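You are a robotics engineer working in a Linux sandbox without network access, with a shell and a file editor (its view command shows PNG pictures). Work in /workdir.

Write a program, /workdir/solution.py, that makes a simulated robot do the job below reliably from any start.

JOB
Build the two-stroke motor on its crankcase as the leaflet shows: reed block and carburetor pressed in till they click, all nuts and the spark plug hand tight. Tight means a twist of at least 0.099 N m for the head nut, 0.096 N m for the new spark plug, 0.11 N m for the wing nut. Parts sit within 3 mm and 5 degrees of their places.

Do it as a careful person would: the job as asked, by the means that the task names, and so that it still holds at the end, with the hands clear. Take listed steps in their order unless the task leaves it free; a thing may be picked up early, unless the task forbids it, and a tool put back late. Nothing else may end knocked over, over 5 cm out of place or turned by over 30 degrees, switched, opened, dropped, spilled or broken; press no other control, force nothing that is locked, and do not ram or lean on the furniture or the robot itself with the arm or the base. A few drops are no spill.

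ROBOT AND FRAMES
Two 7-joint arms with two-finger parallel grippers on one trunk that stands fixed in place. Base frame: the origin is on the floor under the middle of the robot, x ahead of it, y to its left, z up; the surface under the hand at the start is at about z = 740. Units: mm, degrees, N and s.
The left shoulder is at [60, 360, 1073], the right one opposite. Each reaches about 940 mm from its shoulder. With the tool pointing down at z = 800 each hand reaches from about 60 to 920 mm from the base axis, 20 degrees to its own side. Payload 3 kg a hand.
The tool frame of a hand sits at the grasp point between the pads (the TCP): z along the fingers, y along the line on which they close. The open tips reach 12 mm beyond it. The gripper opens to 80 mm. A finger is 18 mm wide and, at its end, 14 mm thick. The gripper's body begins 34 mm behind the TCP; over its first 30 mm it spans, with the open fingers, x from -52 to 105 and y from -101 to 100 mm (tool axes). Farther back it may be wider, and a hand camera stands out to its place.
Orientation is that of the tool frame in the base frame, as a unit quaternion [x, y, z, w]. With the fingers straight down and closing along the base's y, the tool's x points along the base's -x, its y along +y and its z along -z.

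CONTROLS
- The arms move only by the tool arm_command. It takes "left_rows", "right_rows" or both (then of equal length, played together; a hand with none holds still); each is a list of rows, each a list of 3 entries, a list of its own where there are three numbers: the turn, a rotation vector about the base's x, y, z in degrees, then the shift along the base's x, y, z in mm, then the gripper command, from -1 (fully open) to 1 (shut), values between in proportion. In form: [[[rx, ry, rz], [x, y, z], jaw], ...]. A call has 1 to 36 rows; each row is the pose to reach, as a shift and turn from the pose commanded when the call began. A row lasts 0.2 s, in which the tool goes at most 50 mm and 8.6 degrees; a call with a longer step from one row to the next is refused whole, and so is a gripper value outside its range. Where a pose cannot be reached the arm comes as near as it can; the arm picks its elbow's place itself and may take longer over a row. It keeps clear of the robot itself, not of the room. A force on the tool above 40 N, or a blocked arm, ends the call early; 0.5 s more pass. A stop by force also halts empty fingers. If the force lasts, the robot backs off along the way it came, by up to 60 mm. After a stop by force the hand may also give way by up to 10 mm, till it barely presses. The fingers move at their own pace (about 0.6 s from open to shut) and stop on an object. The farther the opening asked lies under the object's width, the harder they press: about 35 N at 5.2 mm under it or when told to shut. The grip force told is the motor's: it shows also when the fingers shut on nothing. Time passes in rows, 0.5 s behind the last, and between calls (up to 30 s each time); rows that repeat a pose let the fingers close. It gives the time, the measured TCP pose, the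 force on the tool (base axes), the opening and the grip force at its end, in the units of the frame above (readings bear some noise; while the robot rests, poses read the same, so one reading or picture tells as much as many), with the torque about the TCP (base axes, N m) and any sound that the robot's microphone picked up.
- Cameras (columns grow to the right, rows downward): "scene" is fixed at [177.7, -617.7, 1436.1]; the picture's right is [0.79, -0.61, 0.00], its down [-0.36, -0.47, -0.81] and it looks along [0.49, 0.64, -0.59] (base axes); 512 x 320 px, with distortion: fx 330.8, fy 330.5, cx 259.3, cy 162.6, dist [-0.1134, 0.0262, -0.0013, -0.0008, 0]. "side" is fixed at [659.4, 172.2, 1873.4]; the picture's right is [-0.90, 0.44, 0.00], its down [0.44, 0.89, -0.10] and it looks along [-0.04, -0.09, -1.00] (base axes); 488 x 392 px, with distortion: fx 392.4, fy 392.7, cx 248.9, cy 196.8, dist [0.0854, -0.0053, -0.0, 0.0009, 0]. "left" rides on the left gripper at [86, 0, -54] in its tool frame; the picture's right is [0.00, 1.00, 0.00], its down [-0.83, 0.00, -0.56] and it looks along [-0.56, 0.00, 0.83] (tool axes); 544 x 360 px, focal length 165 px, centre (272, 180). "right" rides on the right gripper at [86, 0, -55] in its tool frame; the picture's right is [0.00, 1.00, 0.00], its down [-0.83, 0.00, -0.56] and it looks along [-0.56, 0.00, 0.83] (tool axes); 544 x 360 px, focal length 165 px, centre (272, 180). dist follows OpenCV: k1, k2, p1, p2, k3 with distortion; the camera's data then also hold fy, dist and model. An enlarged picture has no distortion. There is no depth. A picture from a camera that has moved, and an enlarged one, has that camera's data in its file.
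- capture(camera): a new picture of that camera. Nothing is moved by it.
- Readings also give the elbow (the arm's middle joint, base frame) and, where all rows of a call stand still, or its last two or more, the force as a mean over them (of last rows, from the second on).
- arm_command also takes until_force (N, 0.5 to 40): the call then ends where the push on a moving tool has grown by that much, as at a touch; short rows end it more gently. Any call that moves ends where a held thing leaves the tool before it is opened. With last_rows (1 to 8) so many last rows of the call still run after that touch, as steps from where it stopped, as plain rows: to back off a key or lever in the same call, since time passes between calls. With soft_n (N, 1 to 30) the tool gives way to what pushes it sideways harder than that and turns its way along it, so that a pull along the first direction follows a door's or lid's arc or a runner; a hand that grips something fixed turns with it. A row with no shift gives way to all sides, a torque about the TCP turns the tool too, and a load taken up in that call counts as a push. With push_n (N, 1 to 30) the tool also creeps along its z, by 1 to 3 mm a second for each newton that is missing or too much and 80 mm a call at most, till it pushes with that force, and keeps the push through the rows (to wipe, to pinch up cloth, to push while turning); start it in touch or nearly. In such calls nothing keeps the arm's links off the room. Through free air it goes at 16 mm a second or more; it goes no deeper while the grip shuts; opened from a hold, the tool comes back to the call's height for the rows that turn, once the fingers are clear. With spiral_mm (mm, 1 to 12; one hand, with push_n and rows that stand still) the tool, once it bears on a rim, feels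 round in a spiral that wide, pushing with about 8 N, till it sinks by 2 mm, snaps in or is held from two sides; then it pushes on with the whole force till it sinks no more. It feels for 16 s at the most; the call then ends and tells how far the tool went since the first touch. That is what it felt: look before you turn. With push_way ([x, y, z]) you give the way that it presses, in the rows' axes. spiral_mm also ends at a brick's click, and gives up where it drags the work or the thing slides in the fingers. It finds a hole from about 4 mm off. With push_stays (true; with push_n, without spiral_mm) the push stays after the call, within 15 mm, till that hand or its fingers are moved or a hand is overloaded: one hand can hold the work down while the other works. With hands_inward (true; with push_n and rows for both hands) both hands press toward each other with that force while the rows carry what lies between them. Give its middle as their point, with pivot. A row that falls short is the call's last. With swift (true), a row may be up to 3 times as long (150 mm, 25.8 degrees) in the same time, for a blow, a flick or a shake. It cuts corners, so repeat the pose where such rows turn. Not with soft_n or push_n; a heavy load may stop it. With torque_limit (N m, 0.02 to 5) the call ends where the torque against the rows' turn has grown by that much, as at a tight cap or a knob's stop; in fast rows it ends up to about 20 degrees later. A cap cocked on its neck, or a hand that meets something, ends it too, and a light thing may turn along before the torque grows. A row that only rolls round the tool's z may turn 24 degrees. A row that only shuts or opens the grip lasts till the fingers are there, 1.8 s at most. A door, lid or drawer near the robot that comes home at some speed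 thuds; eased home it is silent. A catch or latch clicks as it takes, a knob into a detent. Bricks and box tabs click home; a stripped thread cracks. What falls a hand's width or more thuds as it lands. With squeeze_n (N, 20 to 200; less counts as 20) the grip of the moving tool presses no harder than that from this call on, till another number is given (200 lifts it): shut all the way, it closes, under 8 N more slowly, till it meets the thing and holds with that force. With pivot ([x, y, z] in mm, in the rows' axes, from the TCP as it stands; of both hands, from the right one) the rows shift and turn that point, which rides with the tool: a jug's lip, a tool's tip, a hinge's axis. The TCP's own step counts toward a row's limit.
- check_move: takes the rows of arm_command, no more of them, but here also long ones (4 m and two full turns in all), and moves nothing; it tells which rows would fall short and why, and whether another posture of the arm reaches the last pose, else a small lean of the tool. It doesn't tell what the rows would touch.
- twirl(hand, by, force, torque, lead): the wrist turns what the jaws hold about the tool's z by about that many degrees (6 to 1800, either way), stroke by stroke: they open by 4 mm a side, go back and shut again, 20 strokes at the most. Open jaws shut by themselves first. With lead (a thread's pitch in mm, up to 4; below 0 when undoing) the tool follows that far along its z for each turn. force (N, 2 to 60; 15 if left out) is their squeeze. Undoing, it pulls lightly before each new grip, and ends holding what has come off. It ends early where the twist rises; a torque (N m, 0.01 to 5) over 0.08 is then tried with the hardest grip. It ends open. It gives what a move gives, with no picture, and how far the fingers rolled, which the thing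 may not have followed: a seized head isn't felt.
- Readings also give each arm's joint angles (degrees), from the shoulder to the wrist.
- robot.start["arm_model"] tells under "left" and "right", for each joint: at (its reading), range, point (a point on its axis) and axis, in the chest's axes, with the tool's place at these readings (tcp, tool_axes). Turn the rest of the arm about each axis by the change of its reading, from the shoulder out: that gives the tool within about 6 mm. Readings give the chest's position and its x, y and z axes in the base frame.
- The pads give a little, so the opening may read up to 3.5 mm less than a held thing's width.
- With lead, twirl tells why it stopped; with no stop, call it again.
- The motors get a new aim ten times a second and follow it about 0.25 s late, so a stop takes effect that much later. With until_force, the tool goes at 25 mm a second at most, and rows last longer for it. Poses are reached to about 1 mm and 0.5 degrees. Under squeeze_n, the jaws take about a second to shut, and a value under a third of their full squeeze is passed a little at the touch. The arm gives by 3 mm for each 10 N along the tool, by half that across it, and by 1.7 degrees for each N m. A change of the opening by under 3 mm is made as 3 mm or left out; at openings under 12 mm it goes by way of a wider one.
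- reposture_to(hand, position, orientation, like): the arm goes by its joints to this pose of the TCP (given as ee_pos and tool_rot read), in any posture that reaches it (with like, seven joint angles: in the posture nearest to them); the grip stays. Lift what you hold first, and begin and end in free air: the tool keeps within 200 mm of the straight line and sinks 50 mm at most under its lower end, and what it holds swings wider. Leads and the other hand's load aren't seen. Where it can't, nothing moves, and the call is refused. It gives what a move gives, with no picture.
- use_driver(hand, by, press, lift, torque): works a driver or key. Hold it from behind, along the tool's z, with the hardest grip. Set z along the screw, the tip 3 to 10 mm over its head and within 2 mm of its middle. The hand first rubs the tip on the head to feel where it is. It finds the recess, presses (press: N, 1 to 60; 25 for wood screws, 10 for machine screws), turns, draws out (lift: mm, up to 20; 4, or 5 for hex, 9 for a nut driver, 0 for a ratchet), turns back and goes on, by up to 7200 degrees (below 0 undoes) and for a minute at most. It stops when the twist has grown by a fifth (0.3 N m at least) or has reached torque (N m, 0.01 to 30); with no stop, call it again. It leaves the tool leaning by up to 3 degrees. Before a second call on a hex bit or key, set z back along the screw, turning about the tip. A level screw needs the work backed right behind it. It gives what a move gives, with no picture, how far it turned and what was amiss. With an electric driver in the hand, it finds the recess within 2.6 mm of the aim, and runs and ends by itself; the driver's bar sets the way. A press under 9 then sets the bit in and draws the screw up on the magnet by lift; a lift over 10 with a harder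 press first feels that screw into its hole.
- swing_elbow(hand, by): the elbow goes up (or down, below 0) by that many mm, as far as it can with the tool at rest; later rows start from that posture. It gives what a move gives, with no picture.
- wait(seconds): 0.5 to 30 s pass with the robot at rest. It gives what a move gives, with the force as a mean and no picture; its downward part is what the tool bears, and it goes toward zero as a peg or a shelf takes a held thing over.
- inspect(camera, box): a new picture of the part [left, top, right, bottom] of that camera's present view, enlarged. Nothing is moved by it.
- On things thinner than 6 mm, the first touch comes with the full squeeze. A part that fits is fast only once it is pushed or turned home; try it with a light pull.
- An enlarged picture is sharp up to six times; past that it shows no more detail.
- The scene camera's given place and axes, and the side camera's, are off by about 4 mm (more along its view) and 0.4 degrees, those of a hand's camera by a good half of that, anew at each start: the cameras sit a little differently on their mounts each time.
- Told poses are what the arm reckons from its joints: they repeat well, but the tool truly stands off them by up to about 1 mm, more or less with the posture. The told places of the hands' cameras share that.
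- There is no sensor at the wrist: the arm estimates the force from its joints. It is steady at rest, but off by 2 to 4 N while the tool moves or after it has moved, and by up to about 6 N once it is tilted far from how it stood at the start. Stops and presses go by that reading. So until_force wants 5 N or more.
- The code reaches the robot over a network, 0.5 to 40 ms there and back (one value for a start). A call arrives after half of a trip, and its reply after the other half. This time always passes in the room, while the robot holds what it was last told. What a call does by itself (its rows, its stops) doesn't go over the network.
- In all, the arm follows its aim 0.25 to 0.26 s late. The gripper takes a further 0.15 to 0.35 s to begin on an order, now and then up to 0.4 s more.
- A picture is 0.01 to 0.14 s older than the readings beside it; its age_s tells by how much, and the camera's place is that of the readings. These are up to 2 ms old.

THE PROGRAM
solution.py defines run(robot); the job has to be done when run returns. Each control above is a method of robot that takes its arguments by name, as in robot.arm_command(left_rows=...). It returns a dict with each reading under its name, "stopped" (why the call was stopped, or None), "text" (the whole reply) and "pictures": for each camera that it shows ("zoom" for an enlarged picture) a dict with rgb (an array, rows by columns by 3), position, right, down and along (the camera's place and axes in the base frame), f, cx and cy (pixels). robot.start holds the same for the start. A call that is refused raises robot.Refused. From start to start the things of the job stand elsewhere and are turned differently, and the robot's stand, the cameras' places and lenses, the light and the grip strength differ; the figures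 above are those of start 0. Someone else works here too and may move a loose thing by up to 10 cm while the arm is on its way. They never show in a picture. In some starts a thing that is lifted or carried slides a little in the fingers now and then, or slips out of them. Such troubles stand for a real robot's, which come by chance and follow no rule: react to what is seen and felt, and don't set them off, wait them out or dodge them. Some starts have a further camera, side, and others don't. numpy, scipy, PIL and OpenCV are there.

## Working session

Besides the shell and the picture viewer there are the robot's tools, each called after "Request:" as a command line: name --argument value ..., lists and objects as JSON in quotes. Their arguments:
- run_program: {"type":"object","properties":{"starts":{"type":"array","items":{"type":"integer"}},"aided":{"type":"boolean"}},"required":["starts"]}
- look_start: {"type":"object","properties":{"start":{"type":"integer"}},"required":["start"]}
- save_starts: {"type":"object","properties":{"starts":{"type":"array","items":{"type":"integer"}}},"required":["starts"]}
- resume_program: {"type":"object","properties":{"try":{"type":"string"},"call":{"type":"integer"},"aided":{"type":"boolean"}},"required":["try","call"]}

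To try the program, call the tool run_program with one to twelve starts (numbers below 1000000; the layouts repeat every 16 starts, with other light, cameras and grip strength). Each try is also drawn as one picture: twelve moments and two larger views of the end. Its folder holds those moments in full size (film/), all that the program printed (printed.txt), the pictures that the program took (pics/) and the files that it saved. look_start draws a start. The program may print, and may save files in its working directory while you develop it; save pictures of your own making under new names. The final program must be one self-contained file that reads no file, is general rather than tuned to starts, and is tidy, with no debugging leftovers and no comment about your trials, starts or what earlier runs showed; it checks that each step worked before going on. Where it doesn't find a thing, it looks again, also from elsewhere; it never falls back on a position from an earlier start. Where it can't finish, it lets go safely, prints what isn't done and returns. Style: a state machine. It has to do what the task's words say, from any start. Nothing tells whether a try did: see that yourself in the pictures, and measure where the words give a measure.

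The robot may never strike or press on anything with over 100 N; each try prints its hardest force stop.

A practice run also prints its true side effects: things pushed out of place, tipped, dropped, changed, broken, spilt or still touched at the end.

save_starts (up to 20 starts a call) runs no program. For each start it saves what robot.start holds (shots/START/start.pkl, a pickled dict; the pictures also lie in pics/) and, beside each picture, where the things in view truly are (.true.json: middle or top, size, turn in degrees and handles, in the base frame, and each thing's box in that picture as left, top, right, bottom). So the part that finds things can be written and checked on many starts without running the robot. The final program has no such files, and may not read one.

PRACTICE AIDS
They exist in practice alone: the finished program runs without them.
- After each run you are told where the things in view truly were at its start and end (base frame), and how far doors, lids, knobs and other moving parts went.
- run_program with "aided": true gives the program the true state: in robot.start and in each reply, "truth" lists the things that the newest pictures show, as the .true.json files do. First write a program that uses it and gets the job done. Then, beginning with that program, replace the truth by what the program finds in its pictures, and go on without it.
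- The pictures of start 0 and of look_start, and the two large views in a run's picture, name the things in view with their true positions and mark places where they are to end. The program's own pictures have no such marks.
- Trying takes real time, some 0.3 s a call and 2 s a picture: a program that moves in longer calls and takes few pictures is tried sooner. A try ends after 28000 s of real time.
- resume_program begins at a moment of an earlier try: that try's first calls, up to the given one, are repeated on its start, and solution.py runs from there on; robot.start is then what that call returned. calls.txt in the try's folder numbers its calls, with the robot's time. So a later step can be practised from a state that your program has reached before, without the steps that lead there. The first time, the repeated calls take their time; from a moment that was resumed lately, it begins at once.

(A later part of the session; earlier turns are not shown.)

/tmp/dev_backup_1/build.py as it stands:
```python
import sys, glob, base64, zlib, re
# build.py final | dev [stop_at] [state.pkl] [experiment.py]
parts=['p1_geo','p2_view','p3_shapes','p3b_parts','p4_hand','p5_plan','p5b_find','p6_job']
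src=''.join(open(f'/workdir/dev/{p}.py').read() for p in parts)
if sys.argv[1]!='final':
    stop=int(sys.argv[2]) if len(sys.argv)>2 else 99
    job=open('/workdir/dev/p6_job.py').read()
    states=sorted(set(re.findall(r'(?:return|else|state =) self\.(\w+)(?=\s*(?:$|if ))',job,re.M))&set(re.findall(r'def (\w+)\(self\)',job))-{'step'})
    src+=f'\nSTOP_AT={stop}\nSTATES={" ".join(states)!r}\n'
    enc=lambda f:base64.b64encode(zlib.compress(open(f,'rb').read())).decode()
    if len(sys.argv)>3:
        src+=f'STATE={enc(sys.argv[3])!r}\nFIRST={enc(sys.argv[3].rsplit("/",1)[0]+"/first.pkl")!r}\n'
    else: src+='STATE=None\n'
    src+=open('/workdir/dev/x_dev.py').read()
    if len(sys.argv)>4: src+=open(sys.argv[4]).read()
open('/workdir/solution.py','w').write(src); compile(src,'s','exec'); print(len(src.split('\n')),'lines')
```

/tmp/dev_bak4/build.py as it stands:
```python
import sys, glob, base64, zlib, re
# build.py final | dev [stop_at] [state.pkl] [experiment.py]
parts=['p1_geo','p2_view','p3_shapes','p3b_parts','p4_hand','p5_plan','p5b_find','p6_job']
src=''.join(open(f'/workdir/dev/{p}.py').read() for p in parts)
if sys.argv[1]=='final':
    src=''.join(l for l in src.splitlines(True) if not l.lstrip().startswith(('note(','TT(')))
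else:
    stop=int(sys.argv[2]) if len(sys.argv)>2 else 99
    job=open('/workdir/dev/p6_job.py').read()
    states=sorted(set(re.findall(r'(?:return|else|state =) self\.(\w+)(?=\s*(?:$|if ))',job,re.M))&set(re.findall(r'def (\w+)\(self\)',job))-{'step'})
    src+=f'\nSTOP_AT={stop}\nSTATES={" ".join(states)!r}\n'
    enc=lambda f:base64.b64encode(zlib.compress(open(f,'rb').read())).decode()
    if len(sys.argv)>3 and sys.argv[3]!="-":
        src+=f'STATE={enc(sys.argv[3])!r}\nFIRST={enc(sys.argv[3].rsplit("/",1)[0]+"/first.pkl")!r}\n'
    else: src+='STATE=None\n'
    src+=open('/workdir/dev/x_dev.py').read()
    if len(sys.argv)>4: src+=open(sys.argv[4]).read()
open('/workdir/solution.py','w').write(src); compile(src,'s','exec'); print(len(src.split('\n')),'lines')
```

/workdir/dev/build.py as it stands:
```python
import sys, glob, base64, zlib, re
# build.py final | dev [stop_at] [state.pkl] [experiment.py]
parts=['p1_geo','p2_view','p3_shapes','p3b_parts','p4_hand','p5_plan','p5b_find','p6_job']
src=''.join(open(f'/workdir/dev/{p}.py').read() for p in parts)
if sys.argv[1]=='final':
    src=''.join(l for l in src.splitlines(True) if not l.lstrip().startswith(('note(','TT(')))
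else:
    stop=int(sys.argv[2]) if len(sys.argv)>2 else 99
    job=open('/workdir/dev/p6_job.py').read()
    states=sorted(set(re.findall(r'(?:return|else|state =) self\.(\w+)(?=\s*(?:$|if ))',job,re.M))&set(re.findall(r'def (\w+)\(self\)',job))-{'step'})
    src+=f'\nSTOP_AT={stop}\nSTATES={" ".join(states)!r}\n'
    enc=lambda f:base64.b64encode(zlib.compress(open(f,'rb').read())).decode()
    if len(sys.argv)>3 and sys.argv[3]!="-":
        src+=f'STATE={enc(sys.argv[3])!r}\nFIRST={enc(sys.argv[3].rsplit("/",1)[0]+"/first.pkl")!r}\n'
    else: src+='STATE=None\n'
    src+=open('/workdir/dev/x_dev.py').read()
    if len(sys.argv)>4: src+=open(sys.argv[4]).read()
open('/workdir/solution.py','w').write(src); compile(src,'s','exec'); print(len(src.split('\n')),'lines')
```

```bash
cd /workdir; cat dev/x_dev.py; python dev/build.py dev
```

```text
# ================================================================ dev hooks
import pickle, time, sys, base64, zlib, builtins, traceback
np.set_printoptions(precision=2, suppress=True, linewidth=200)
_log = []
_n = [0]
def log(*a):
    _log.append(f'[{_n[0]}] ' + ' '.join(str(x) for x in a))
    with open('log.txt', 'a') as f: f.write(_log[-1] + '\n')
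def note(*a): log('  NOTE', *[round(x, 2) if isinstance(x, float) else x for x in a])
def print(*a):
    log('PRINT', *a); builtins.print(f'[{_n[0]}]', *a)
def desc(p): return f'({p[0,3]:.2f},{p[1,3]:.2f},{p[2,3]:.2f}) y{yaw_of(p):.1f} t{tilt_of(p):.1f}'
class Proxy:
    def __init__(s, r): s.r = r; s.start = r.start; s.Refused = r.Refused; s.truth = None
    def __getattr__(s, name):
        def call(**kw):
            r = getattr(s.r, name)(**kw); _n[0] += 1
            if r.get('truth'): s.truth = r['truth']
            if name == 'inspect' and 'heard' in r['text']: log('    inspect', re.findall('heard:.*', r['text']))
            if name != 'inspect':
                side = 'left' if 'left_rows' in kw or kw.get('hand') == 'left' else 'right'
                opts = {k: v for k, v in kw.items() if not k.endswith('rows') and k != 'hand'}
                extra = [l for l in r['text'].split('\n') if not re.match(r'(left|right)(_| joints allow)|time|chest|stops so far', l)]
                if 'reach' in r['text']: extra.append(str(r[side + '_joint angles']))
                if side + '_ee_pos' in r:
                    log('   ', name[:5], side[0], len(kw.get(side + '_rows', ())), opts or '', r[side + '_ee_pos'], 'F', r[side + '_wrist_force'], 'M', r[side + '_moment'], 'gap', r[side + '_finger_gap'], r[side + '_finger_force'], 't', r['time'], 'q', [round(q) for q in r[side + '_joint angles'][:5:2]], ' '.join(extra)[:400])
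            return r
        return call
SHAPES = {k: v for k, v in list(globals().items()) if isinstance(v, Shape)}
KINDS = {k.name: k for k, _ in STEPS} | {f'F{i}': k for i, k in enumerate(FALLEN)}
SHAPES |= {f'F{i}': k.shape for i, k in enumerate(FALLEN)}
def kname(k): return next(n for n, v in KINDS.items() if v is k)
def sname(shape): return next((k for k, v in SHAPES.items() if v is shape), '?')
def keep(v): return dict(rgb=v.rgb.astype(np.uint8), pose=v.pose, f=v.focal, centre=v.centre, blockers=[(s.half, s.corner, s.pose) for s in v.blockers])
_fit = fit
_k = [0]
def show(views, shape, pose, out, who):
    cl = [round(clarity(v, shape, out) or 0, 2) for v in views]
    _k[0] += 1
    log('  fit', _k[0], who, sname(shape), desc(out), 'moved', np.r_[(out - pose)[:3, 3], turn_between(pose, out)], cl)
    v = views[-1]
    if v.size[0] <= 1100:
        im = np.ascontiguousarray(v.rgb[:, :, ::-1].astype(np.uint8))
        e, _ = v.seen(shape, out)
        for q in v.outline(e)[1]: cv2.circle(im, tuple(np.round(q * 16).astype(int)), 14, (0, 255, 0), -1, cv2.LINE_AA, 4)
        cv2.imwrite(f'f{_k[0]:03d}_{_n[0]}_{who[:6]}.jpg', im)
def fit(views, shape, pose, spread, *a, **kw):
    out = _fit(views, shape, pose, spread, *a, **kw)
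    who = sys._getframe(1).f_code.co_name
    if who not in ('sightings', 'stray_poses', '<listcomp>', 'track', '<genexpr>'): show(views, shape, pose, out, who)
    return out
_track = track
def track(view, shape, poses, *a, **kw):
    out = _track(view, shape, poses, *a, **kw)
    show([view], shape, poses[0], out[0], sys._getframe(1).f_code.co_name)
    return out
QUIET = False
_look = Hand.look
def look(self, *a, **kw):
    v = _look(self, *a, **kw)
    with open('views.pkl', 'ab') as f:
        d = keep(v); d['jpg'] = cv2.imencode('.jpg', d.pop('rgb')[:, :, ::-1], [1, 97, cv2.IMWRITE_JPEG_SAMPLING_FACTOR, cv2.IMWRITE_JPEG_SAMPLING_FACTOR_444])[1].tobytes(); pickle.dump((_n[0], self.side, v.tool, self.gap, d), f)
    return v
Hand.look = look
def dump(b):
    th = lambda L: [(kname(t.kind), t.pose) for t in L]
    d = dict(n=_n[0], engine=[b.engine[h] for h in b.hands], fixtures={sname(s): p for s, p in b.fixtures.items()}, loose=th(b.loose), fitted=th(b.fitted), surveys=b.surveys, sounds=b.sounds,
             hands=[(h.correction, h.asked_gap, h.offset, h.mount) for h in b.hands])
    pickle.dump(d, open(f'state_{_n[0]}.pkl', 'wb'))
def restore(robot, d):
    first = pickle.loads(zlib.decompress(base64.b64decode(FIRST)))
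    for s in ('left', 'right'): first['pictures'][s]['rgb'] = np.zeros((360, 544, 3), np.uint8)
    now = robot.start; robot.start = first
    b = Builder(robot); _n[0] = d['n']
    now = robot.r.wait(seconds=0.5); _n[0] += 1
    for h, e, c in zip(b.hands, d['engine'], d['hands']): h.reading = now; h.aim = h.pose; h.correction, h.asked_gap, h.offset, h.mount = c; b.engine[h] = e
    b.fixtures = {SHAPES[k]: p for k, p in d['fixtures'].items()}
    b.loose = [Thing(KINDS[k], p) for k, p in d['loose']]; b.fitted = [Thing(KINDS[k], p) for k, p in d['fitted']]; b.surveys = d['surveys']
    b.sounds[:] = d.get('sounds', ['snap'] * sum(t.kind.finish == 'press' for t in b.fitted))
    for h in b.hands: h.calibrated = True
    return b
def _wrap(name):
    f = getattr(Builder, name)
    def g(self):
        if name == 'choose':
            dump(self)
            if len(self.fitted) >= STOP_AT: return None
        log(name.upper(), (self.step[0].name if len(self.fitted) < len(STEPS) else ''), len(self.fitted))
        if name == 'recover':
            for cam in ('scene', (self.plan.hand.side if self.plan else 'right')): self.hands[0].robot.capture(camera=cam); tr(self, self.step[0].name.split()[-1][:5])
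        nm = self.step[0].name.split()[-1][:5]
        r = f(self)
        if name == 'choose' and self.plan:
            p = self.plan; log('  plan', p.hand.side, round(p.cost), desc(p.thing.pose), 'hold', desc(p.hold @ frame(pitch=180)), 'rock', p.rock, 'yaw', p.yaw, 'rel', round(p.release, 1), 'spot', p.spot is not None and desc(p.spot), kname(p.thing.kind), '->', kname(p.becomes), p.grip.width, 'grounded' * int(p.grounded), 'makeshift' * p.grip.makeshift)
        if name == 'verify': tr(self, nm)
        if name == 'survey': log('  found', len(self.loose), [(t.kind.name, t.pose[:2, 3].round()) for t in self.loose] if len(self.loose) != len(STEPS) - len(self.fitted) else '')
        return r
    g.__name__ = name
    setattr(Builder, name, g)
for _name in STATES.split(): _wrap(_name)
_run = run
def run(robot):
    robot = Proxy(robot); t = time.time()
    try:
        if STATE is None:
            d = {k: v for k, v in robot.start.items() if k not in ('pictures', 'truth')}
            d['pictures'] = {s: {k: v for k, v in robot.start['pictures'][s].items() if k != 'rgb'} for s in ('left', 'right')}
            pickle.dump(d, open('first.pkl', 'wb'))
            _run(robot)
        else:
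            open('first.pkl', 'wb').write(zlib.decompress(base64.b64decode(FIRST)))
            b = restore(robot, pickle.loads(zlib.decompress(base64.b64decode(STATE))))
            Builder.__init__ = lambda self, r: self.__dict__.update(b.__dict__)
            Builder.find_crankcase = EXPERIMENT if 'EXPERIMENT' in globals() else lambda self: self.choose
            _run(robot)
    except Exception:
        print(traceback.format_exc()[-900:])
    log('END', round(time.time() - t))
def tr(self,*names):
    t=self.hands[0].robot.truth or []
    log('TRUTH',*[(x['name'],x['centre'],x['yaw'],x['tilt'],x['foot_top_z']) for x in t if any(n in x['name'] for n in names)])
def TT(self,hand):
    tr(self,'wing','carb','reed','cover')
2096 lines
```

Request:
run_program --starts '[200,201,202,203,204,205,206,207]'

```text
start 200: the program ran to its end; ended at 1782 s after 699 calls; force stops 0; side effects: none; picture: runs/058_start200/film.png
truly, at the start (base frame, mm): base gasket middle [695.0, 378.0, 761.0], turned -96.0 degrees; finned cylinder middle [825.0, 205.0, 766.0], turned -62.0 degrees; head gasket middle [684.0, 258.0, 761.0], turned -96.0 degrees; cylinder head middle [830.0, 391.0, 754.0], turned -116.0 degrees; head washer middle [625.0, 400.0, 760.0], turned -96.0 degrees; head washer middle [620.0, 350.0, 760.0], turned -96.0 degrees; head washer middle [615.0, 300.0, 760.0], turned -96.0 degrees; head washer middle [611.0, 251.0, 760.0], turned -96.0 degrees; filter dish middle [747.0, -147.0, 745.0], turned -92.0 degrees; pleated filter middle [717.0, -242.0, 754.0], turned -104.0 degrees; filter cover middle [744.0, -323.0, 745.0], turned -83.0 degrees; head nut middle [604.0, -142.0, 746.0], turned -97.0 degrees; head nut middle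 [610.0, -201.0, 746.0], turned -70.0 degrees; head nut middle [648.0, -104.0, 746.0], turned -42.0 degrees; head nut middle [575.0, -262.0, 746.0], turned -39.0 degrees; new spark plug middle [827.0, -199.0, 789.0], turned -78.0 degrees
truly, at the end (base frame, mm): base gasket middle [735.0, 80.0, 821.0], turned -90.0 degrees; finned cylinder middle [735.0, 88.0, 848.0], turned -90.0 degrees; head gasket middle [735.0, 80.0, 874.0], turned -90.0 degrees; cylinder head middle [735.0, 80.0, 889.0], turned 90.0 degrees; head washer middle [715.0, 53.0, 901.0], turned 8.0 degrees; head washer middle [755.0, 107.0, 901.0], turned -16.0 degrees; head washer middle [715.0, 107.0, 901.0], turned -20.0 degrees; head washer middle [755.0, 53.0, 901.0], turned -36.0 degrees; filter dish middle [735.0, -22.0, 889.0], turned -35.0 degrees; pleated filter middle [736.0, -22.0, 900.0], turned -93.0 degrees; filter cover middle [736.0, -22.0, 912.0], turned -26.0 degrees; head nut middle [755.0, 53.0, 909.0], turned -101.0 degrees; head nut middle [755.0, 107.0, 909.0], turned -36.0 degrees; head nut middle [715.0, 107.0, 909.0], turned -89.0 degrees; head nut middle [715.0, 53.0, 909.0], turned -49.0 degrees; new spark plug middle [735.0, 80.0, 926.0], turned -15.0 degrees
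[699] The motor is built.

start 201: the program ran to its end; ended at 1962 s after 727 calls; force stops 0; side effects: none; picture: runs/058_start201/film.png
truly, at the start (base frame, mm): base gasket middle [713.0, 374.0, 761.0], turned -95.0 degrees; finned cylinder middle [829.0, 232.0, 766.0], turned -103.0 degrees; head gasket middle [703.0, 254.0, 761.0], turned -95.0 degrees; cylinder head middle [819.0, 400.0, 754.0], turned -106.0 degrees; head washer middle [642.0, 395.0, 760.0], turned -95.0 degrees; head washer middle [638.0, 345.0, 760.0], turned -95.0 degrees; head washer middle [634.0, 295.0, 760.0], turned -95.0 degrees; head washer middle [630.0, 245.0, 760.0], turned -95.0 degrees; filter dish middle [751.0, -133.0, 745.0], turned -104.0 degrees; pleated filter middle [791.0, -213.0, 754.0], turned -89.0 degrees; filter cover middle [778.0, -375.0, 745.0], turned -108.0 degrees; head nut middle [574.0, -88.0, 746.0], turned -113.0 degrees; head nut middle [613.0, -68.0, 746.0], turned -50.0 degrees; head nut middle [583.0, -207.0, 746.0], turned -42.0 degrees; head nut middle [632.0, -186.0, 746.0], turned -34.0 degrees; new spark plug middle [878.0, -142.0, 789.0], turned -92.0 degrees
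truly, at the end (base frame, mm): base gasket middle [735.0, 80.0, 821.0], turned -90.0 degrees; finned cylinder middle [735.0, 88.0, 848.0], turned -90.0 degrees; head gasket middle [735.0, 81.0, 874.0], turned -90.0 degrees; cylinder head middle [735.0, 80.0, 889.0], turned 89.0 degrees; head washer middle [715.0, 53.0, 901.0], turned 9.0 degrees; filter dish middle [736.0, -22.0, 888.0], turned -137.0 degrees; pleated filter middle [736.0, -23.0, 900.0], turned -77.0 degrees; filter cover middle [735.0, -23.0, 912.0], turned -81.0 degrees; head nut middle [755.0, 107.0, 909.0], turned -98.0 degrees; head nut middle [715.0, 107.0, 909.0], turned -89.0 degrees; head nut middle [755.0, 53.0, 909.0], turned -44.0 degrees; head nut middle [715.0, 53.0, 909.0], turned -52.0 degrees; new spark plug middle [735.0, 80.0, 926.0], turned -120.0 degrees; reed block middle [735.0, -22.0, 820.0], turned 90.0 degrees; small carburetor middle [736.0, -37.0, 879.0], turned -88.0 degrees; wing nut middle [735.0, -22.0, 926.0], turned 112.0 degrees
[410] filter dish: stopped in row 4 (right hand): the held thing left the tool; the commanded pose is now the measured one
[434] filter dish: stopped in row 5 (right hand): the held thing left the tool; the commanded pose is now the measured one
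[727] The motor is built.

start 202: the program ran to its end; ended at 1969 s after 698 calls; force stops 0; side effects: none; picture: runs/058_start202/film.png
truly, at the start (base frame, mm): base gasket middle [699.0, 394.0, 761.0], turned -95.0 degrees; finned cylinder middle [820.0, 229.0, 766.0], turned -79.0 degrees; head gasket middle [689.0, 275.0, 761.0], turned -95.0 degrees; cylinder head middle [811.0, 385.0, 754.0], turned -108.0 degrees; head washer middle [629.0, 415.0, 760.0], turned -95.0 degrees; head washer middle [624.0, 365.0, 760.0], turned -95.0 degrees; head washer middle [620.0, 316.0, 760.0], turned -95.0 degrees; head washer middle [616.0, 266.0, 760.0], turned -95.0 degrees; filter dish middle [738.0, -151.0, 745.0], turned -93.0 degrees; pleated filter middle [731.0, -244.0, 754.0], turned -82.0 degrees; filter cover middle [743.0, -357.0, 745.0], turned -59.0 degrees; head nut middle [549.0, -47.0, 746.0], turned -99.0 degrees; head nut middle [579.0, -126.0, 746.0], turned -87.0 degrees; head nut middle [650.0, -198.0, 746.0], turned -33.0 degrees; head nut middle [626.0, -251.0, 746.0], turned -38.0 degrees; new spark plug middle [871.0, -139.0, 789.0], turned -93.0 degrees
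truly, at the end (base frame, mm): base gasket middle [735.0, 81.0, 821.0], turned -90.0 degrees; finned cylinder middle [735.0, 88.0, 848.0], turned -90.0 degrees; head gasket middle [735.0, 80.0, 874.0], turned -90.0 degrees; cylinder head middle [736.0, 81.0, 889.0], turned 90.0 degrees; head washer middle [755.0, 53.0, 901.0], turned 160.0 degrees; head washer middle [715.0, 54.0, 901.0], turned 9.0 degrees; head washer middle [755.0, 107.0, 901.0], turned 8.0 degrees; head washer middle [715.0, 108.0, 901.0], turned -20.0 degrees; filter dish middle [735.0, -21.0, 888.0], turned -112.0 degrees; pleated filter middle [736.0, -21.0, 900.0], turned -72.0 degrees; filter cover middle [736.0, -22.0, 912.0], turned -34.0 degrees; head nut middle [755.0, 53.0, 909.0], turned -111.0 degrees; head nut middle [715.0, 107.0, 909.0], turned -87.0 degrees; head nut middle [755.0, 107.0, 909.0], turned -42.0 degrees; head nut middle [715.0, 53.0, 909.0], turned -47.0 degrees; new spark plug middle [736.0, 81.0, 926.0], turned -119.0 degrees
[698] The motor is built.

start 203: the program ran to its end; ended at 1780 s after 649 calls; force stops 0; side effects: none; picture: runs/058_start203/film.png
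truly, at the start (base frame, mm): base gasket middle [687.0, 360.0, 761.0], turned -76.0 degrees; finned cylinder middle [859.0, 227.0, 766.0], turned -85.0 degrees; head gasket middle [716.0, 244.0, 761.0], turned -76.0 degrees; cylinder head middle [848.0, 410.0, 754.0], turned -58.0 degrees; head washer middle [613.0, 357.0, 760.0], turned -76.0 degrees; head washer middle [625.0, 309.0, 760.0], turned -76.0 degrees; head washer middle [638.0, 260.0, 760.0], turned -76.0 degrees; head washer middle [650.0, 212.0, 760.0], turned -76.0 degrees; filter dish middle [743.0, -148.0, 745.0], turned -61.0 degrees; pleated filter middle [744.0, -230.0, 754.0], turned -92.0 degrees; filter cover middle [746.0, -328.0, 745.0], turned -89.0 degrees; head nut middle [574.0, -71.0, 746.0], turned -59.0 degrees; head nut middle [656.0, -172.0, 746.0], turned -62.0 degrees; head nut middle [690.0, -231.0, 746.0], turned -82.0 degrees; head nut middle [588.0, -231.0, 746.0], turned -53.0 degrees; new spark plug middle [896.0, -179.0, 789.0], turned -113.0 degrees
truly, at the end (base frame, mm): base gasket middle [735.0, 81.0, 821.0], turned -90.0 degrees; finned cylinder middle [735.0, 88.0, 848.0], turned -90.0 degrees; head gasket middle [735.0, 80.0, 874.0], turned -90.0 degrees; cylinder head middle [735.0, 80.0, 889.0], turned -90.0 degrees; head washer middle [715.0, 53.0, 901.0], turned 14.0 degrees; head washer middle [755.0, 54.0, 901.0], turned -31.0 degrees; filter dish middle [735.0, -22.0, 889.0], turned -79.0 degrees; pleated filter middle [735.0, -22.0, 900.0], turned -79.0 degrees; filter cover middle [735.0, -22.0, 912.0], turned 29.0 degrees; head nut middle [755.0, 53.0, 909.0], turned -40.0 degrees; head nut middle [715.0, 107.0, 909.0], turned -28.0 degrees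; head nut middle [715.0, 53.0, 909.0], turned -47.0 degrees; head nut middle [755.0, 107.0, 909.0], turned -33.0 degrees; new spark plug middle [735.0, 80.0, 926.0], turned -135.0 degrees; reed block middle [735.0, -22.0, 820.0], turned -92.0 degrees; small carburetor middle [735.0, -36.0, 879.0], turned -90.0 degrees
[649] The motor is built.

start 204: the program ran to its end; ended at 1747 s after 640 calls; force stops 0; side effects: none; picture: runs/058_start204/film.png
truly, at the start (base frame, mm): base gasket middle [652.0, 380.0, 761.0], turned -88.0 degrees; finned cylinder middle [822.0, 264.0, 766.0], turned -61.0 degrees; head gasket middle [656.0, 260.0, 761.0], turned -88.0 degrees; cylinder head middle [773.0, 421.0, 754.0], turned -92.0 degrees; head washer middle [579.0, 392.0, 760.0], turned -88.0 degrees; head washer middle [581.0, 342.0, 760.0], turned -88.0 degrees; head washer middle [583.0, 292.0, 760.0], turned -88.0 degrees; head washer middle [585.0, 242.0, 760.0], turned -88.0 degrees; filter dish middle [742.0, -140.0, 745.0], turned -98.0 degrees; pleated filter middle [740.0, -216.0, 754.0], turned -92.0 degrees; filter cover middle [728.0, -322.0, 745.0], turned -95.0 degrees; head nut middle [641.0, -9.0, 746.0], turned -108.0 degrees; head nut middle [680.0, -180.0, 746.0], turned -49.0 degrees; head nut middle [671.0, -132.0, 746.0], turned -49.0 degrees; head nut middle [628.0, -171.0, 746.0], turned -10.0 degrees; new spark plug middle [837.0, -179.0, 789.0], turned -85.0 degrees
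truly, at the end (base frame, mm): base gasket middle [735.0, 81.0, 821.0], turned -90.0 degrees; finned cylinder middle [735.0, 89.0, 848.0], turned -90.0 degrees; head gasket middle [735.0, 81.0, 874.0], turned -90.0 degrees; cylinder head middle [736.0, 81.0, 889.0], turned -90.0 degrees; head washer middle [715.0, 53.0, 901.0], turned 16.0 degrees; head washer middle [755.0, 53.0, 901.0], turned -45.0 degrees; filter dish middle [736.0, -22.0, 889.0], turned -113.0 degrees; pleated filter middle [736.0, -22.0, 900.0], turned -77.0 degrees; filter cover middle [735.0, -22.0, 912.0], turned -65.0 degrees; head nut middle [715.0, 107.0, 909.0], turned -147.0 degrees; head nut middle [715.0, 53.0, 909.0], turned -56.0 degrees; head nut middle [755.0, 107.0, 909.0], turned -94.0 degrees; head nut middle [755.0, 53.0, 909.0], turned 19.0 degrees; new spark plug middle [736.0, 81.0, 926.0], turned -45.0 degrees; reed block middle [735.0, -22.0, 821.0], turned 90.0 degrees; small carburetor middle [735.0, -36.0, 879.0], turned -89.0 degrees
[640] The motor is built.

start 205: the program ran to its end; ended at 1849 s after 727 calls; force stops 0; side effects: none; picture: runs/058_start205/film.png
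truly, at the start (base frame, mm): base gasket middle [689.0, 420.0, 761.0], turned -96.0 degrees; finned cylinder middle [826.0, 219.0, 766.0], turned -106.0 degrees; head gasket middle [676.0, 301.0, 761.0], turned -96.0 degrees; cylinder head middle [808.0, 405.0, 754.0], turned -63.0 degrees; head washer middle [602.0, 294.0, 760.0], turned -96.0 degrees; filter dish middle [761.0, -121.0, 745.0], turned -86.0 degrees; pleated filter middle [788.0, -264.0, 754.0], turned -81.0 degrees; filter cover middle [815.0, -366.0, 745.0], turned -88.0 degrees; head nut middle [628.0, -62.0, 746.0], turned -83.0 degrees; head nut middle [683.0, -125.0, 746.0], turned -67.0 degrees; head nut middle [569.0, -87.0, 746.0], turned -70.0 degrees; head nut middle [700.0, -311.0, 746.0], turned -40.0 degrees; new spark plug middle [913.0, -165.0, 789.0], turned -80.0 degrees; reed block middle [925.0, -230.0, 766.0], turned -80.0 degrees; small carburetor middle [940.0, -315.0, 804.0], turned -80.0 degrees; wing nut middle [581.0, -248.0, 749.0], turned -75.0 degrees
truly, at the end (base frame, mm): base gasket middle [735.0, 80.0, 821.0], turned -90.0 degrees; finned cylinder middle [735.0, 88.0, 848.0], turned -90.0 degrees; head gasket middle [735.0, 80.0, 874.0], turned -90.0 degrees; cylinder head middle [735.0, 80.0, 889.0], turned -90.0 degrees; filter dish middle [735.0, -22.0, 889.0], turned -120.0 degrees; pleated filter middle [736.0, -21.0, 900.0], turned -56.0 degrees; filter cover middle [735.0, -21.0, 912.0], turned 42.0 degrees; head nut middle [715.0, 107.0, 909.0], turned 0.0 degrees; head nut middle [715.0, 53.0, 909.0], turned -49.0 degrees; new spark plug middle [735.0, 80.0, 926.0], turned -105.0 degrees; reed block middle [735.0, -22.0, 821.0], turned 88.0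 degrees; small carburetor middle [735.0, -36.0, 879.0], turned -91.0 degrees; wing nut middle [735.0, -22.0, 926.0], turned 108.0 degrees
[727] The motor is built.

start 206: the program ran to its end; ended at 1766 s after 663 calls; force stops 0; side effects: none; picture: runs/058_start206/film.png
truly, at the start (base frame, mm): base gasket middle [721.0, 413.0, 761.0], turned -98.0 degrees; finned cylinder middle [836.0, 249.0, 766.0], turned -65.0 degrees; head gasket middle [704.0, 294.0, 761.0], turned -98.0 degrees; cylinder head middle [850.0, 364.0, 754.0], turned -78.0 degrees; head washer middle [652.0, 438.0, 760.0], turned -98.0 degrees; head washer middle [645.0, 389.0, 760.0], turned -98.0 degrees; head washer middle [638.0, 339.0, 760.0], turned -98.0 degrees; head washer middle [631.0, 290.0, 760.0], turned -98.0 degrees; filter dish middle [722.0, -122.0, 745.0], turned -95.0 degrees; pleated filter middle [726.0, -238.0, 754.0], turned -109.0 degrees; filter cover middle [740.0, -342.0, 745.0], turned -123.0 degrees; head nut middle [608.0, -101.0, 746.0], turned -83.0 degrees; head nut middle [667.0, -150.0, 746.0], turned -41.0 degrees; head nut middle [631.0, -226.0, 746.0], turned -47.0 degrees; head nut middle [665.0, -286.0, 746.0], turned -68.0 degrees; new spark plug middle [867.0, -131.0, 789.0], turned -95.0 degrees
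truly, at the end (base frame, mm): base gasket middle [735.0, 80.0, 821.0], turned -90.0 degrees; finned cylinder middle [735.0, 88.0, 848.0], turned -90.0 degrees; head gasket middle [735.0, 80.0, 874.0], turned -90.0 degrees; cylinder head middle [735.0, 80.0, 889.0], turned -90.0 degrees; head washer middle [755.0, 53.0, 901.0], turned 157.0 degrees; head washer middle [715.0, 54.0, 901.0], turned -9.0 degrees; head washer middle [755.0, 107.0, 901.0], turned 6.0 degrees; head washer middle [715.0, 107.0, 901.0], turned -24.0 degrees; filter dish middle [735.0, -21.0, 889.0], turned -109.0 degrees; pleated filter middle [735.0, -21.0, 900.0], turned -93.0 degrees; filter cover middle [735.0, -22.0, 912.0], turned -17.0 degrees; head nut middle [755.0, 53.0, 909.0], turned -103.0 degrees; head nut middle [715.0, 107.0, 909.0], turned -29.0 degrees; head nut middle [715.0, 53.0, 909.0], turned -51.0 degrees; head nut middle [755.0, 107.0, 909.0], turned -33.0 degrees; new spark plug middle [735.0, 80.0, 926.0], turned -119.0 degrees
[663] The motor is built.

start 207: the program ran to its end; ended at 1740 s after 616 calls; force stops 0; side effects: none; picture: runs/058_start207/film.png
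truly, at the start (base frame, mm): base gasket middle [685.0, 410.0, 761.0], turned -104.0 degrees; finned cylinder middle [833.0, 266.0, 766.0], turned -80.0 degrees; head gasket middle [655.0, 293.0, 761.0], turned -104.0 degrees; cylinder head middle [842.0, 396.0, 754.0], turned -66.0 degrees; head washer middle [619.0, 442.0, 760.0], turned -104.0 degrees; head washer middle [607.0, 394.0, 760.0], turned -104.0 degrees; head washer middle [594.0, 345.0, 760.0], turned -104.0 degrees; head washer middle [582.0, 297.0, 760.0], turned -104.0 degrees; filter dish middle [738.0, -162.0, 745.0], turned -79.0 degrees; pleated filter middle [745.0, -283.0, 754.0], turned -106.0 degrees; filter cover middle [772.0, -363.0, 745.0], turned -99.0 degrees; head nut middle [646.0, -145.0, 746.0], turned -63.0 degrees; head nut middle [563.0, -103.0, 746.0], turned -60.0 degrees; head nut middle [607.0, -108.0, 746.0], turned -42.0 degrees; head nut middle [734.0, -223.0, 746.0], turned -68.0 degrees; new spark plug middle [858.0, -127.0, 789.0], turned -101.0 degrees
truly, at the end (base frame, mm): base gasket middle [735.0, 80.0, 821.0], turned 90.0 degrees; finned cylinder middle [735.0, 88.0, 848.0], turned -90.0 degrees; head gasket middle [736.0, 80.0, 874.0], turned -90.0 degrees; cylinder head middle [736.0, 80.0, 889.0], turned -90.0 degrees; head washer middle [755.0, 53.0, 901.0], turned -176.0 degrees; head washer middle [715.0, 53.0, 901.0], turned 40.0 degrees; filter dish middle [735.0, -22.0, 889.0], turned -79.0 degrees; pleated filter middle [735.0, -22.0, 900.0], turned -76.0 degrees; filter cover middle [735.0, -22.0, 912.0], turned -38.0 degrees; head nut middle [755.0, 107.0, 909.0], turned -37.0 degrees; head nut middle [715.0, 107.0, 909.0], turned -30.0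 degrees; head nut middle [755.0, 53.0, 909.0], turned -42.0 degrees; head nut middle [715.0, 53.0, 909.0], turned -170.0 degrees; new spark plug middle [736.0, 80.0, 926.0], turned -120.0 degrees; reed block middle [735.0, -22.0, 820.0], turned -90.0 degrees; small carburetor middle [735.0, -37.0, 879.0], turned -87.0 degrees
[616] The motor is built.
```

View /workdir/runs/058_start207/film.png

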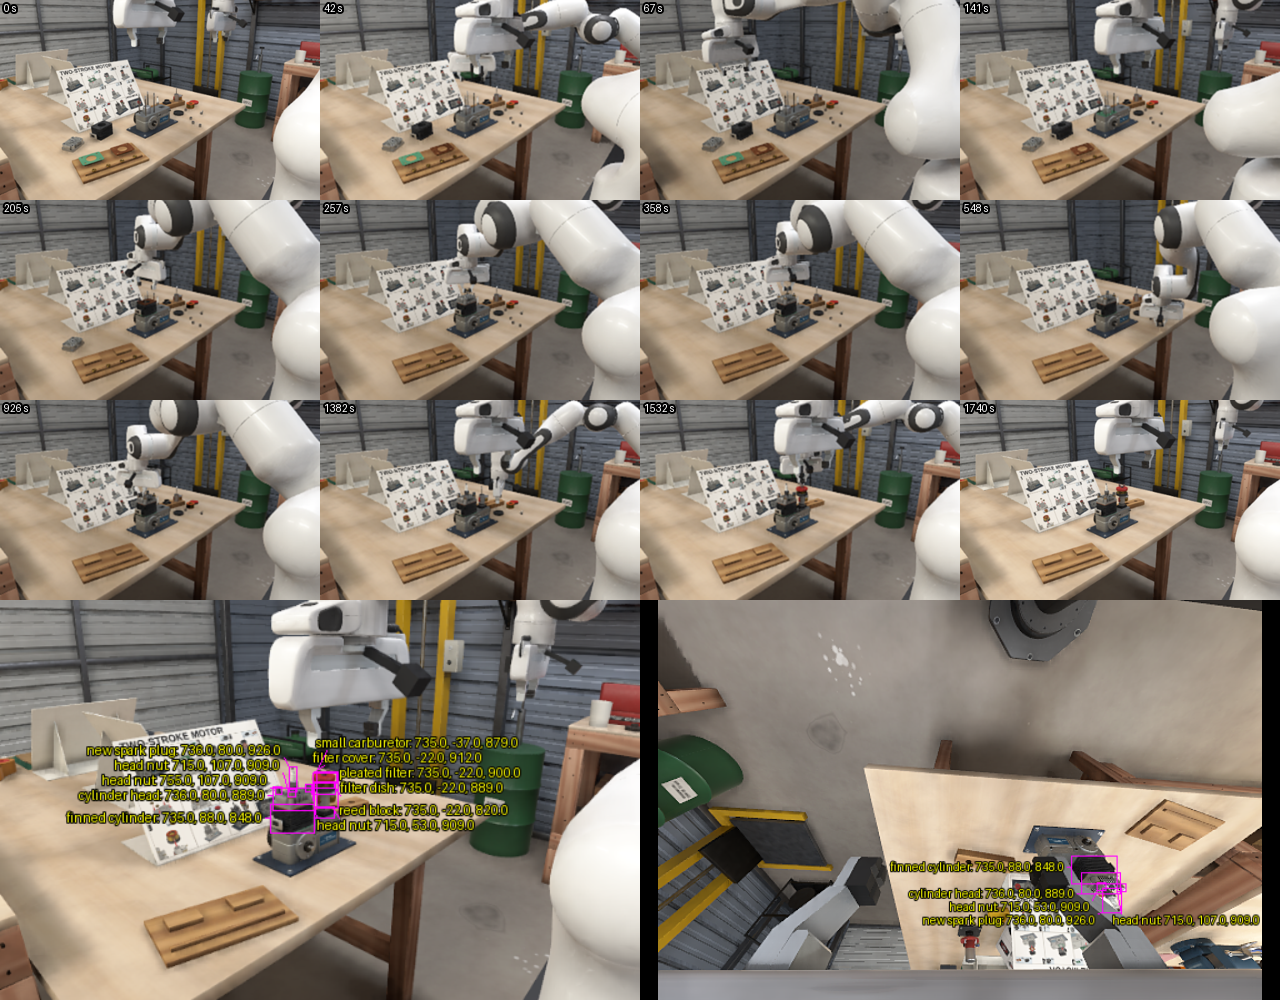

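```bash
cd /workdir; for r in runs/058_*; do echo $r; grep -c "^\[[0-9]*\] RECOVER" $r/log.txt; grep "twirl" $r/log.txt | grep -c "torque limit\|torque"; grep -E "  plan " $r/log.txt | awk '{printf "%s:%s:y%s ", $3,$4,$0~/yaw 180/?"F":"-"}'; echo; tail -1 $r/log.txt; done; grep twirl runs/058_start207/log.txt | cut -c1-420 | tail -22
```

```text
runs/058_start200
0
25
left:27:yF left:28:y- left:6:yF left:3:y- left:14:y- left:14:y- left:14:y- left:15:y- left:3:y- left:4:y- left:15:y- right:3:y- right:13:y- right:12:yF right:10:y- right:10:y- right:0:y- right:1:y- right:1:y- 
[699] END 2389
runs/058_start201
2
24
left:27:yF left:18:y- left:6:yF left:6:y- left:14:y- left:14:y- left:14:y- left:15:y- left:3:y- left:4:y- left:3:y- right:3:y- right:25:y- right:45:y- right:20:y- right:10:y- right:10:y- right:13:y- right:0:y- right:3:y- right:1:y- 
[727] END 2682
runs/058_start202
0
27
left:27:yF left:20:y- left:6:yF left:3:y- left:14:y- left:14:y- left:14:y- left:15:y- left:3:y- left:3:y- right:0:y- left:3:y- right:3:y- right:25:y- right:34:y- right:19:y- right:10:y- right:0:y- right:3:y- right:1:yF 
[698] END 2633
runs/058_start203
0
21
left:27:y- left:56:y- left:6:y- left:19:y- left:13:y- left:13:y- left:14:yF left:14:yF left:3:y- right:1:y- left:3:y- right:0:y- left:3:y- right:4:y- right:29:y- right:31:yF right:3:y- right:10:y- right:0:y- right:2:y- right:1:yF 
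[649] END 2255
runs/058_start204
0
21
left:27:y- left:17:y- left:6:y- left:3:y- left:14:y- left:14:y- left:14:y- left:15:y- left:8:y- left:13:y- left:16:y- right:3:y- right:13:y- right:12:yF right:8:y- right:10:y- right:0:y- right:3:y- right:1:y- 
[640] END 2382
runs/058_start205
0
25
left:27:yF left:21:y- left:6:yF left:3:y- left:13:y- left:14:y- left:14:y- left:15:y- left:3:y- left:4:y- left:21:y- right:3:y- right:40:y- right:43:y- right:5:yF right:78:y- right:13:y- right:0:y- right:2:y- right:1:y- 
[727] END 2377
runs/058_start206
0
21
left:27:yF left:17:y- left:28:y- left:6:yF left:29:y- left:13:y- left:14:y- left:14:y- left:15:y- left:4:y- right:0:y- left:3:y- right:0:y- left:3:y- right:3:y- right:23:y- right:31:y- right:13:y- right:19:y- right:0:y- right:2:y- right:1:yF 
[663] END 2226
runs/058_start207
0
21
left:27:y- left:22:y- left:6:yF left:12:y- left:13:y- left:14:yF left:15:y- left:15:y- left:3:y- left:3:y- left:4:y- right:32:y- right:21:y- right:22:yF right:0:y- right:9:y- right:0:y- right:1:y- right:1:yF 
[616] END 2318
[232]     twirl l 0 {'by': 1800, 'force': 15, 'torque': 0.16, 'lead': 1.0} [755.3, 52.8, 920.4] F [1.4, 0.7, 0.1] M [0.0, 0.04, 0.15] gap 24.3 0.2 t 424.4 q [1, 37, -32] fingers rolled: 1100.0 strokes: 7
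[233]     twirl l 0 {'by': 1800, 'force': 15, 'torque': 0.16, 'lead': 1.0} [755.4, 52.9, 918.9] F [-0.6, -0.4, -1.2] M [-0.01, 0.09, 0.06] gap 23.5 0.0 t 487.4 q [2, 35, -31] fingers rolled: 900.0 strokes: 6
[234]     twirl l 0 {'by': 1800, 'force': 15, 'torque': 0.16, 'lead': 1.0} [754.9, 53.2, 918.4] F [0.8, -0.1, -1.6] M [0.14, 0.1, -0.01] gap 21.3 0.0 t 520.5 q [6, 29, -24] fingers rolled: 147.0 strokes: 4 stopped: the twist at the wrist rose to the torque asked for
[235]     twirl l 0 {'by': 1800, 'force': 15, 'torque': 0.16, 'lead': 1.0} [754.7, 53.1, 918.3] F [-0.3, 0.2, -1.3] M [0.02, 0.09, -0.1] gap 21.6 0.0 t 532.6 q [5, 29, -25] fingers rolled: 2.0 strokes: 2 stopped: the twist at the wrist rose to the torque asked for
[256]     twirl l 0 {'by': 1800, 'force': 15, 'torque': 0.16, 'lead': 1.0} [715.2, 106.8, 919.7] F [0.1, 0.2, -1.3] M [0.03, -0.11, 0.03] gap 24.3 0.0 t 623.0 q [-10, 41, -32] fingers rolled: 1120.0 strokes: 7
[257]     twirl l 0 {'by': 1800, 'force': 15, 'torque': 0.16, 'lead': 1.0} [715.3, 106.8, 917.4] F [0.6, -1.1, -0.7] M [0.14, -0.11, -0.13] gap 23.5 0.1 t 684.6 q [-10, 41, -33] fingers rolled: 900.0 strokes: 6
[258]     twirl l 0 {'by': 1800, 'force': 15, 'torque': 0.16, 'lead': 1.0} [715.5, 106.9, 917.6] F [-0.3, -2.1, -0.3] M [0.3, -0.06, 0.05] gap 21.6 0.0 t 710.0 q [-3, 31, -24] fingers rolled: 135.0 strokes: 3 stopped: the twist at the wrist rose to the torque asked for
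[259]     twirl l 0 {'by': 1800, 'force': 15, 'torque': 0.16, 'lead': 1.0} [715.7, 107.0, 917.7] F [0.3, 0.2, -1.2] M [0.07, 0.02, 0.03] gap 21.6 0.0 t 722.4 q [-4, 32, -24] fingers rolled: 2.0 strokes: 2 stopped: the twist at the wrist rose to the torque asked for
[281]     twirl l 0 {'by': 1800, 'force': 15, 'torque': 0.16, 'lead': 1.0} [755.2, 107.3, 918.5] F [-0.3, 0.3, 0.1] M [0.08, -0.15, -0.03] gap 24.3 0.1 t 816.4 q [-6, 37, -31] fingers rolled: 1110.0 strokes: 7
[282]     twirl l 0 {'by': 1800, 'force': 15, 'torque': 0.16, 'lead': 1.0} [755.0, 106.9, 916.6] F [-0.3, -1.0, -0.2] M [0.17, -0.21, 0.14] gap 24.3 0.0 t 879.0 q [-6, 37, -31] fingers rolled: 900.0 strokes: 6
[283]     twirl l 0 {'by': 1800, 'force': 15, 'torque': 0.16, 'lead': 1.0} [754.6, 107.1, 915.9] F [0.1, 0.9, 0.1] M [-0.11, -0.06, -0.07] gap 23.5 0.1 t 913.5 q [12, 10, -8] fingers rolled: 184.0 strokes: 4 stopped: the twist at the wrist rose to the torque asked for
[284]     twirl l 0 {'by': 1800, 'force': 15, 'torque': 0.16, 'lead': 1.0} [754.5, 107.5, 916.0] F [1.5, -0.6, -0.6] M [0.16, 0.25, 0.05] gap 21.6 0.1 t 926.1 q [12, 11, -9] fingers rolled: 2.0 strokes: 2 stopped: the twist at the wrist rose to the torque asked for
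[309]     twirl r 0 {'by': 1800, 'force': 15, 'torque': 0.16, 'lead': 1.0} [714.7, 52.8, 919.4] F [1.4, -2.7, 0.6] M [0.26, 0.07, 0.02] gap 24.3 0.0 t 1023.6 q [40, -13, 10] fingers rolled: 1010.0 strokes: 7
[310]     twirl r 0 {'by': 1800, 'force': 15, 'torque': 0.16, 'lead': 1.0} [715.4, 53.8, 917.0] F [1.9, -1.1, 0.3] M [0.1, 0.14, 0.03] gap 23.5 0.0 t 1085.3 q [38, -10, 8] fingers rolled: 890.0 strokes: 6
[311]     twirl r 0 {'by': 1800, 'force': 15, 'torque': 0.16, 'lead': 1.0} [714.5, 53.3, 916.1] F [3.1, -2.3, 0.6] M [0.31, 0.21, 0.1] gap 21.6 0.1 t 1121.4 q [27, 9, -8] fingers rolled: 286.0 strokes: 4 stopped: the twist at the wrist rose to the torque asked for
[312]     twirl r 0 {'by': 1800, 'force': 15, 'torque': 0.16, 'lead': 1.0} [714.7, 53.4, 916.1] F [3.7, -3.5, -0.9] M [0.42, 0.34, 0.08] gap 21.6 0.1 t 1134.1 q [27, 8, -8] fingers rolled: 1.0 strokes: 2 stopped: the twist at the wrist rose to the torque asked for
[342]     twirl l 0 {'by': 1800, 'force': 15, 'torque': 0.16, 'lead': 1.0} [736.0, 79.5, 927.9] F [0.1, -0.2, 0.4] M [0.02, -0.23, -0.12] gap 28.6 0.1 t 1244.0 q [-6, 40, -32] fingers rolled: 1100.0 strokes: 7
[343]     twirl l 0 {'by': 1800, 'force': 15, 'torque': 0.16, 'lead': 1.0} [735.8, 79.4, 927.8] F [-0.3, 0.0, 0.4] M [0.0, -0.27, 0.04] gap 28.4 0.1 t 1290.7 q [14, 11, -8] fingers rolled: 364.0 strokes: 5 stopped: the twist at the wrist rose to the torque asked for
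[344]     twirl l 0 {'by': 1800, 'force': 15, 'torque': 0.16, 'lead': 1.0} [735.7, 79.6, 927.8] F [1.1, -0.1, 1.6] M [0.07, 0.18, -0.06] gap 25.4 0.1 t 1303.3 q [14, 11, -8] fingers rolled: 2.0 strokes: 2 stopped: the twist at the wrist rose to the torque asked for
[595]     twirl r 0 {'by': 24.0, 'force': 40, 'torque': 0.16} [734.8, -22.1, 935.1] F [0.9, -2.8, -1.2] M [0.25, 0.17, 0.04] gap 45.6 0.0 t 1706.5 q [14, 19, -15] fingers rolled: 0.0 strokes: 2 stopped: the twist at the wrist rose to the torque asked for
[608]     twirl r 0 {'by': 24.0, 'force': 40, 'torque': 0.16} [734.4, -22.0, 934.4] F [1.8, -3.0, -0.6] M [0.26, 0.14, 0.06] gap 45.6 0.0 t 1728.1 q [14, 19, -15] fingers rolled: 0.0 strokes: 2 stopped: the twist at the wrist rose to the torque asked for
```

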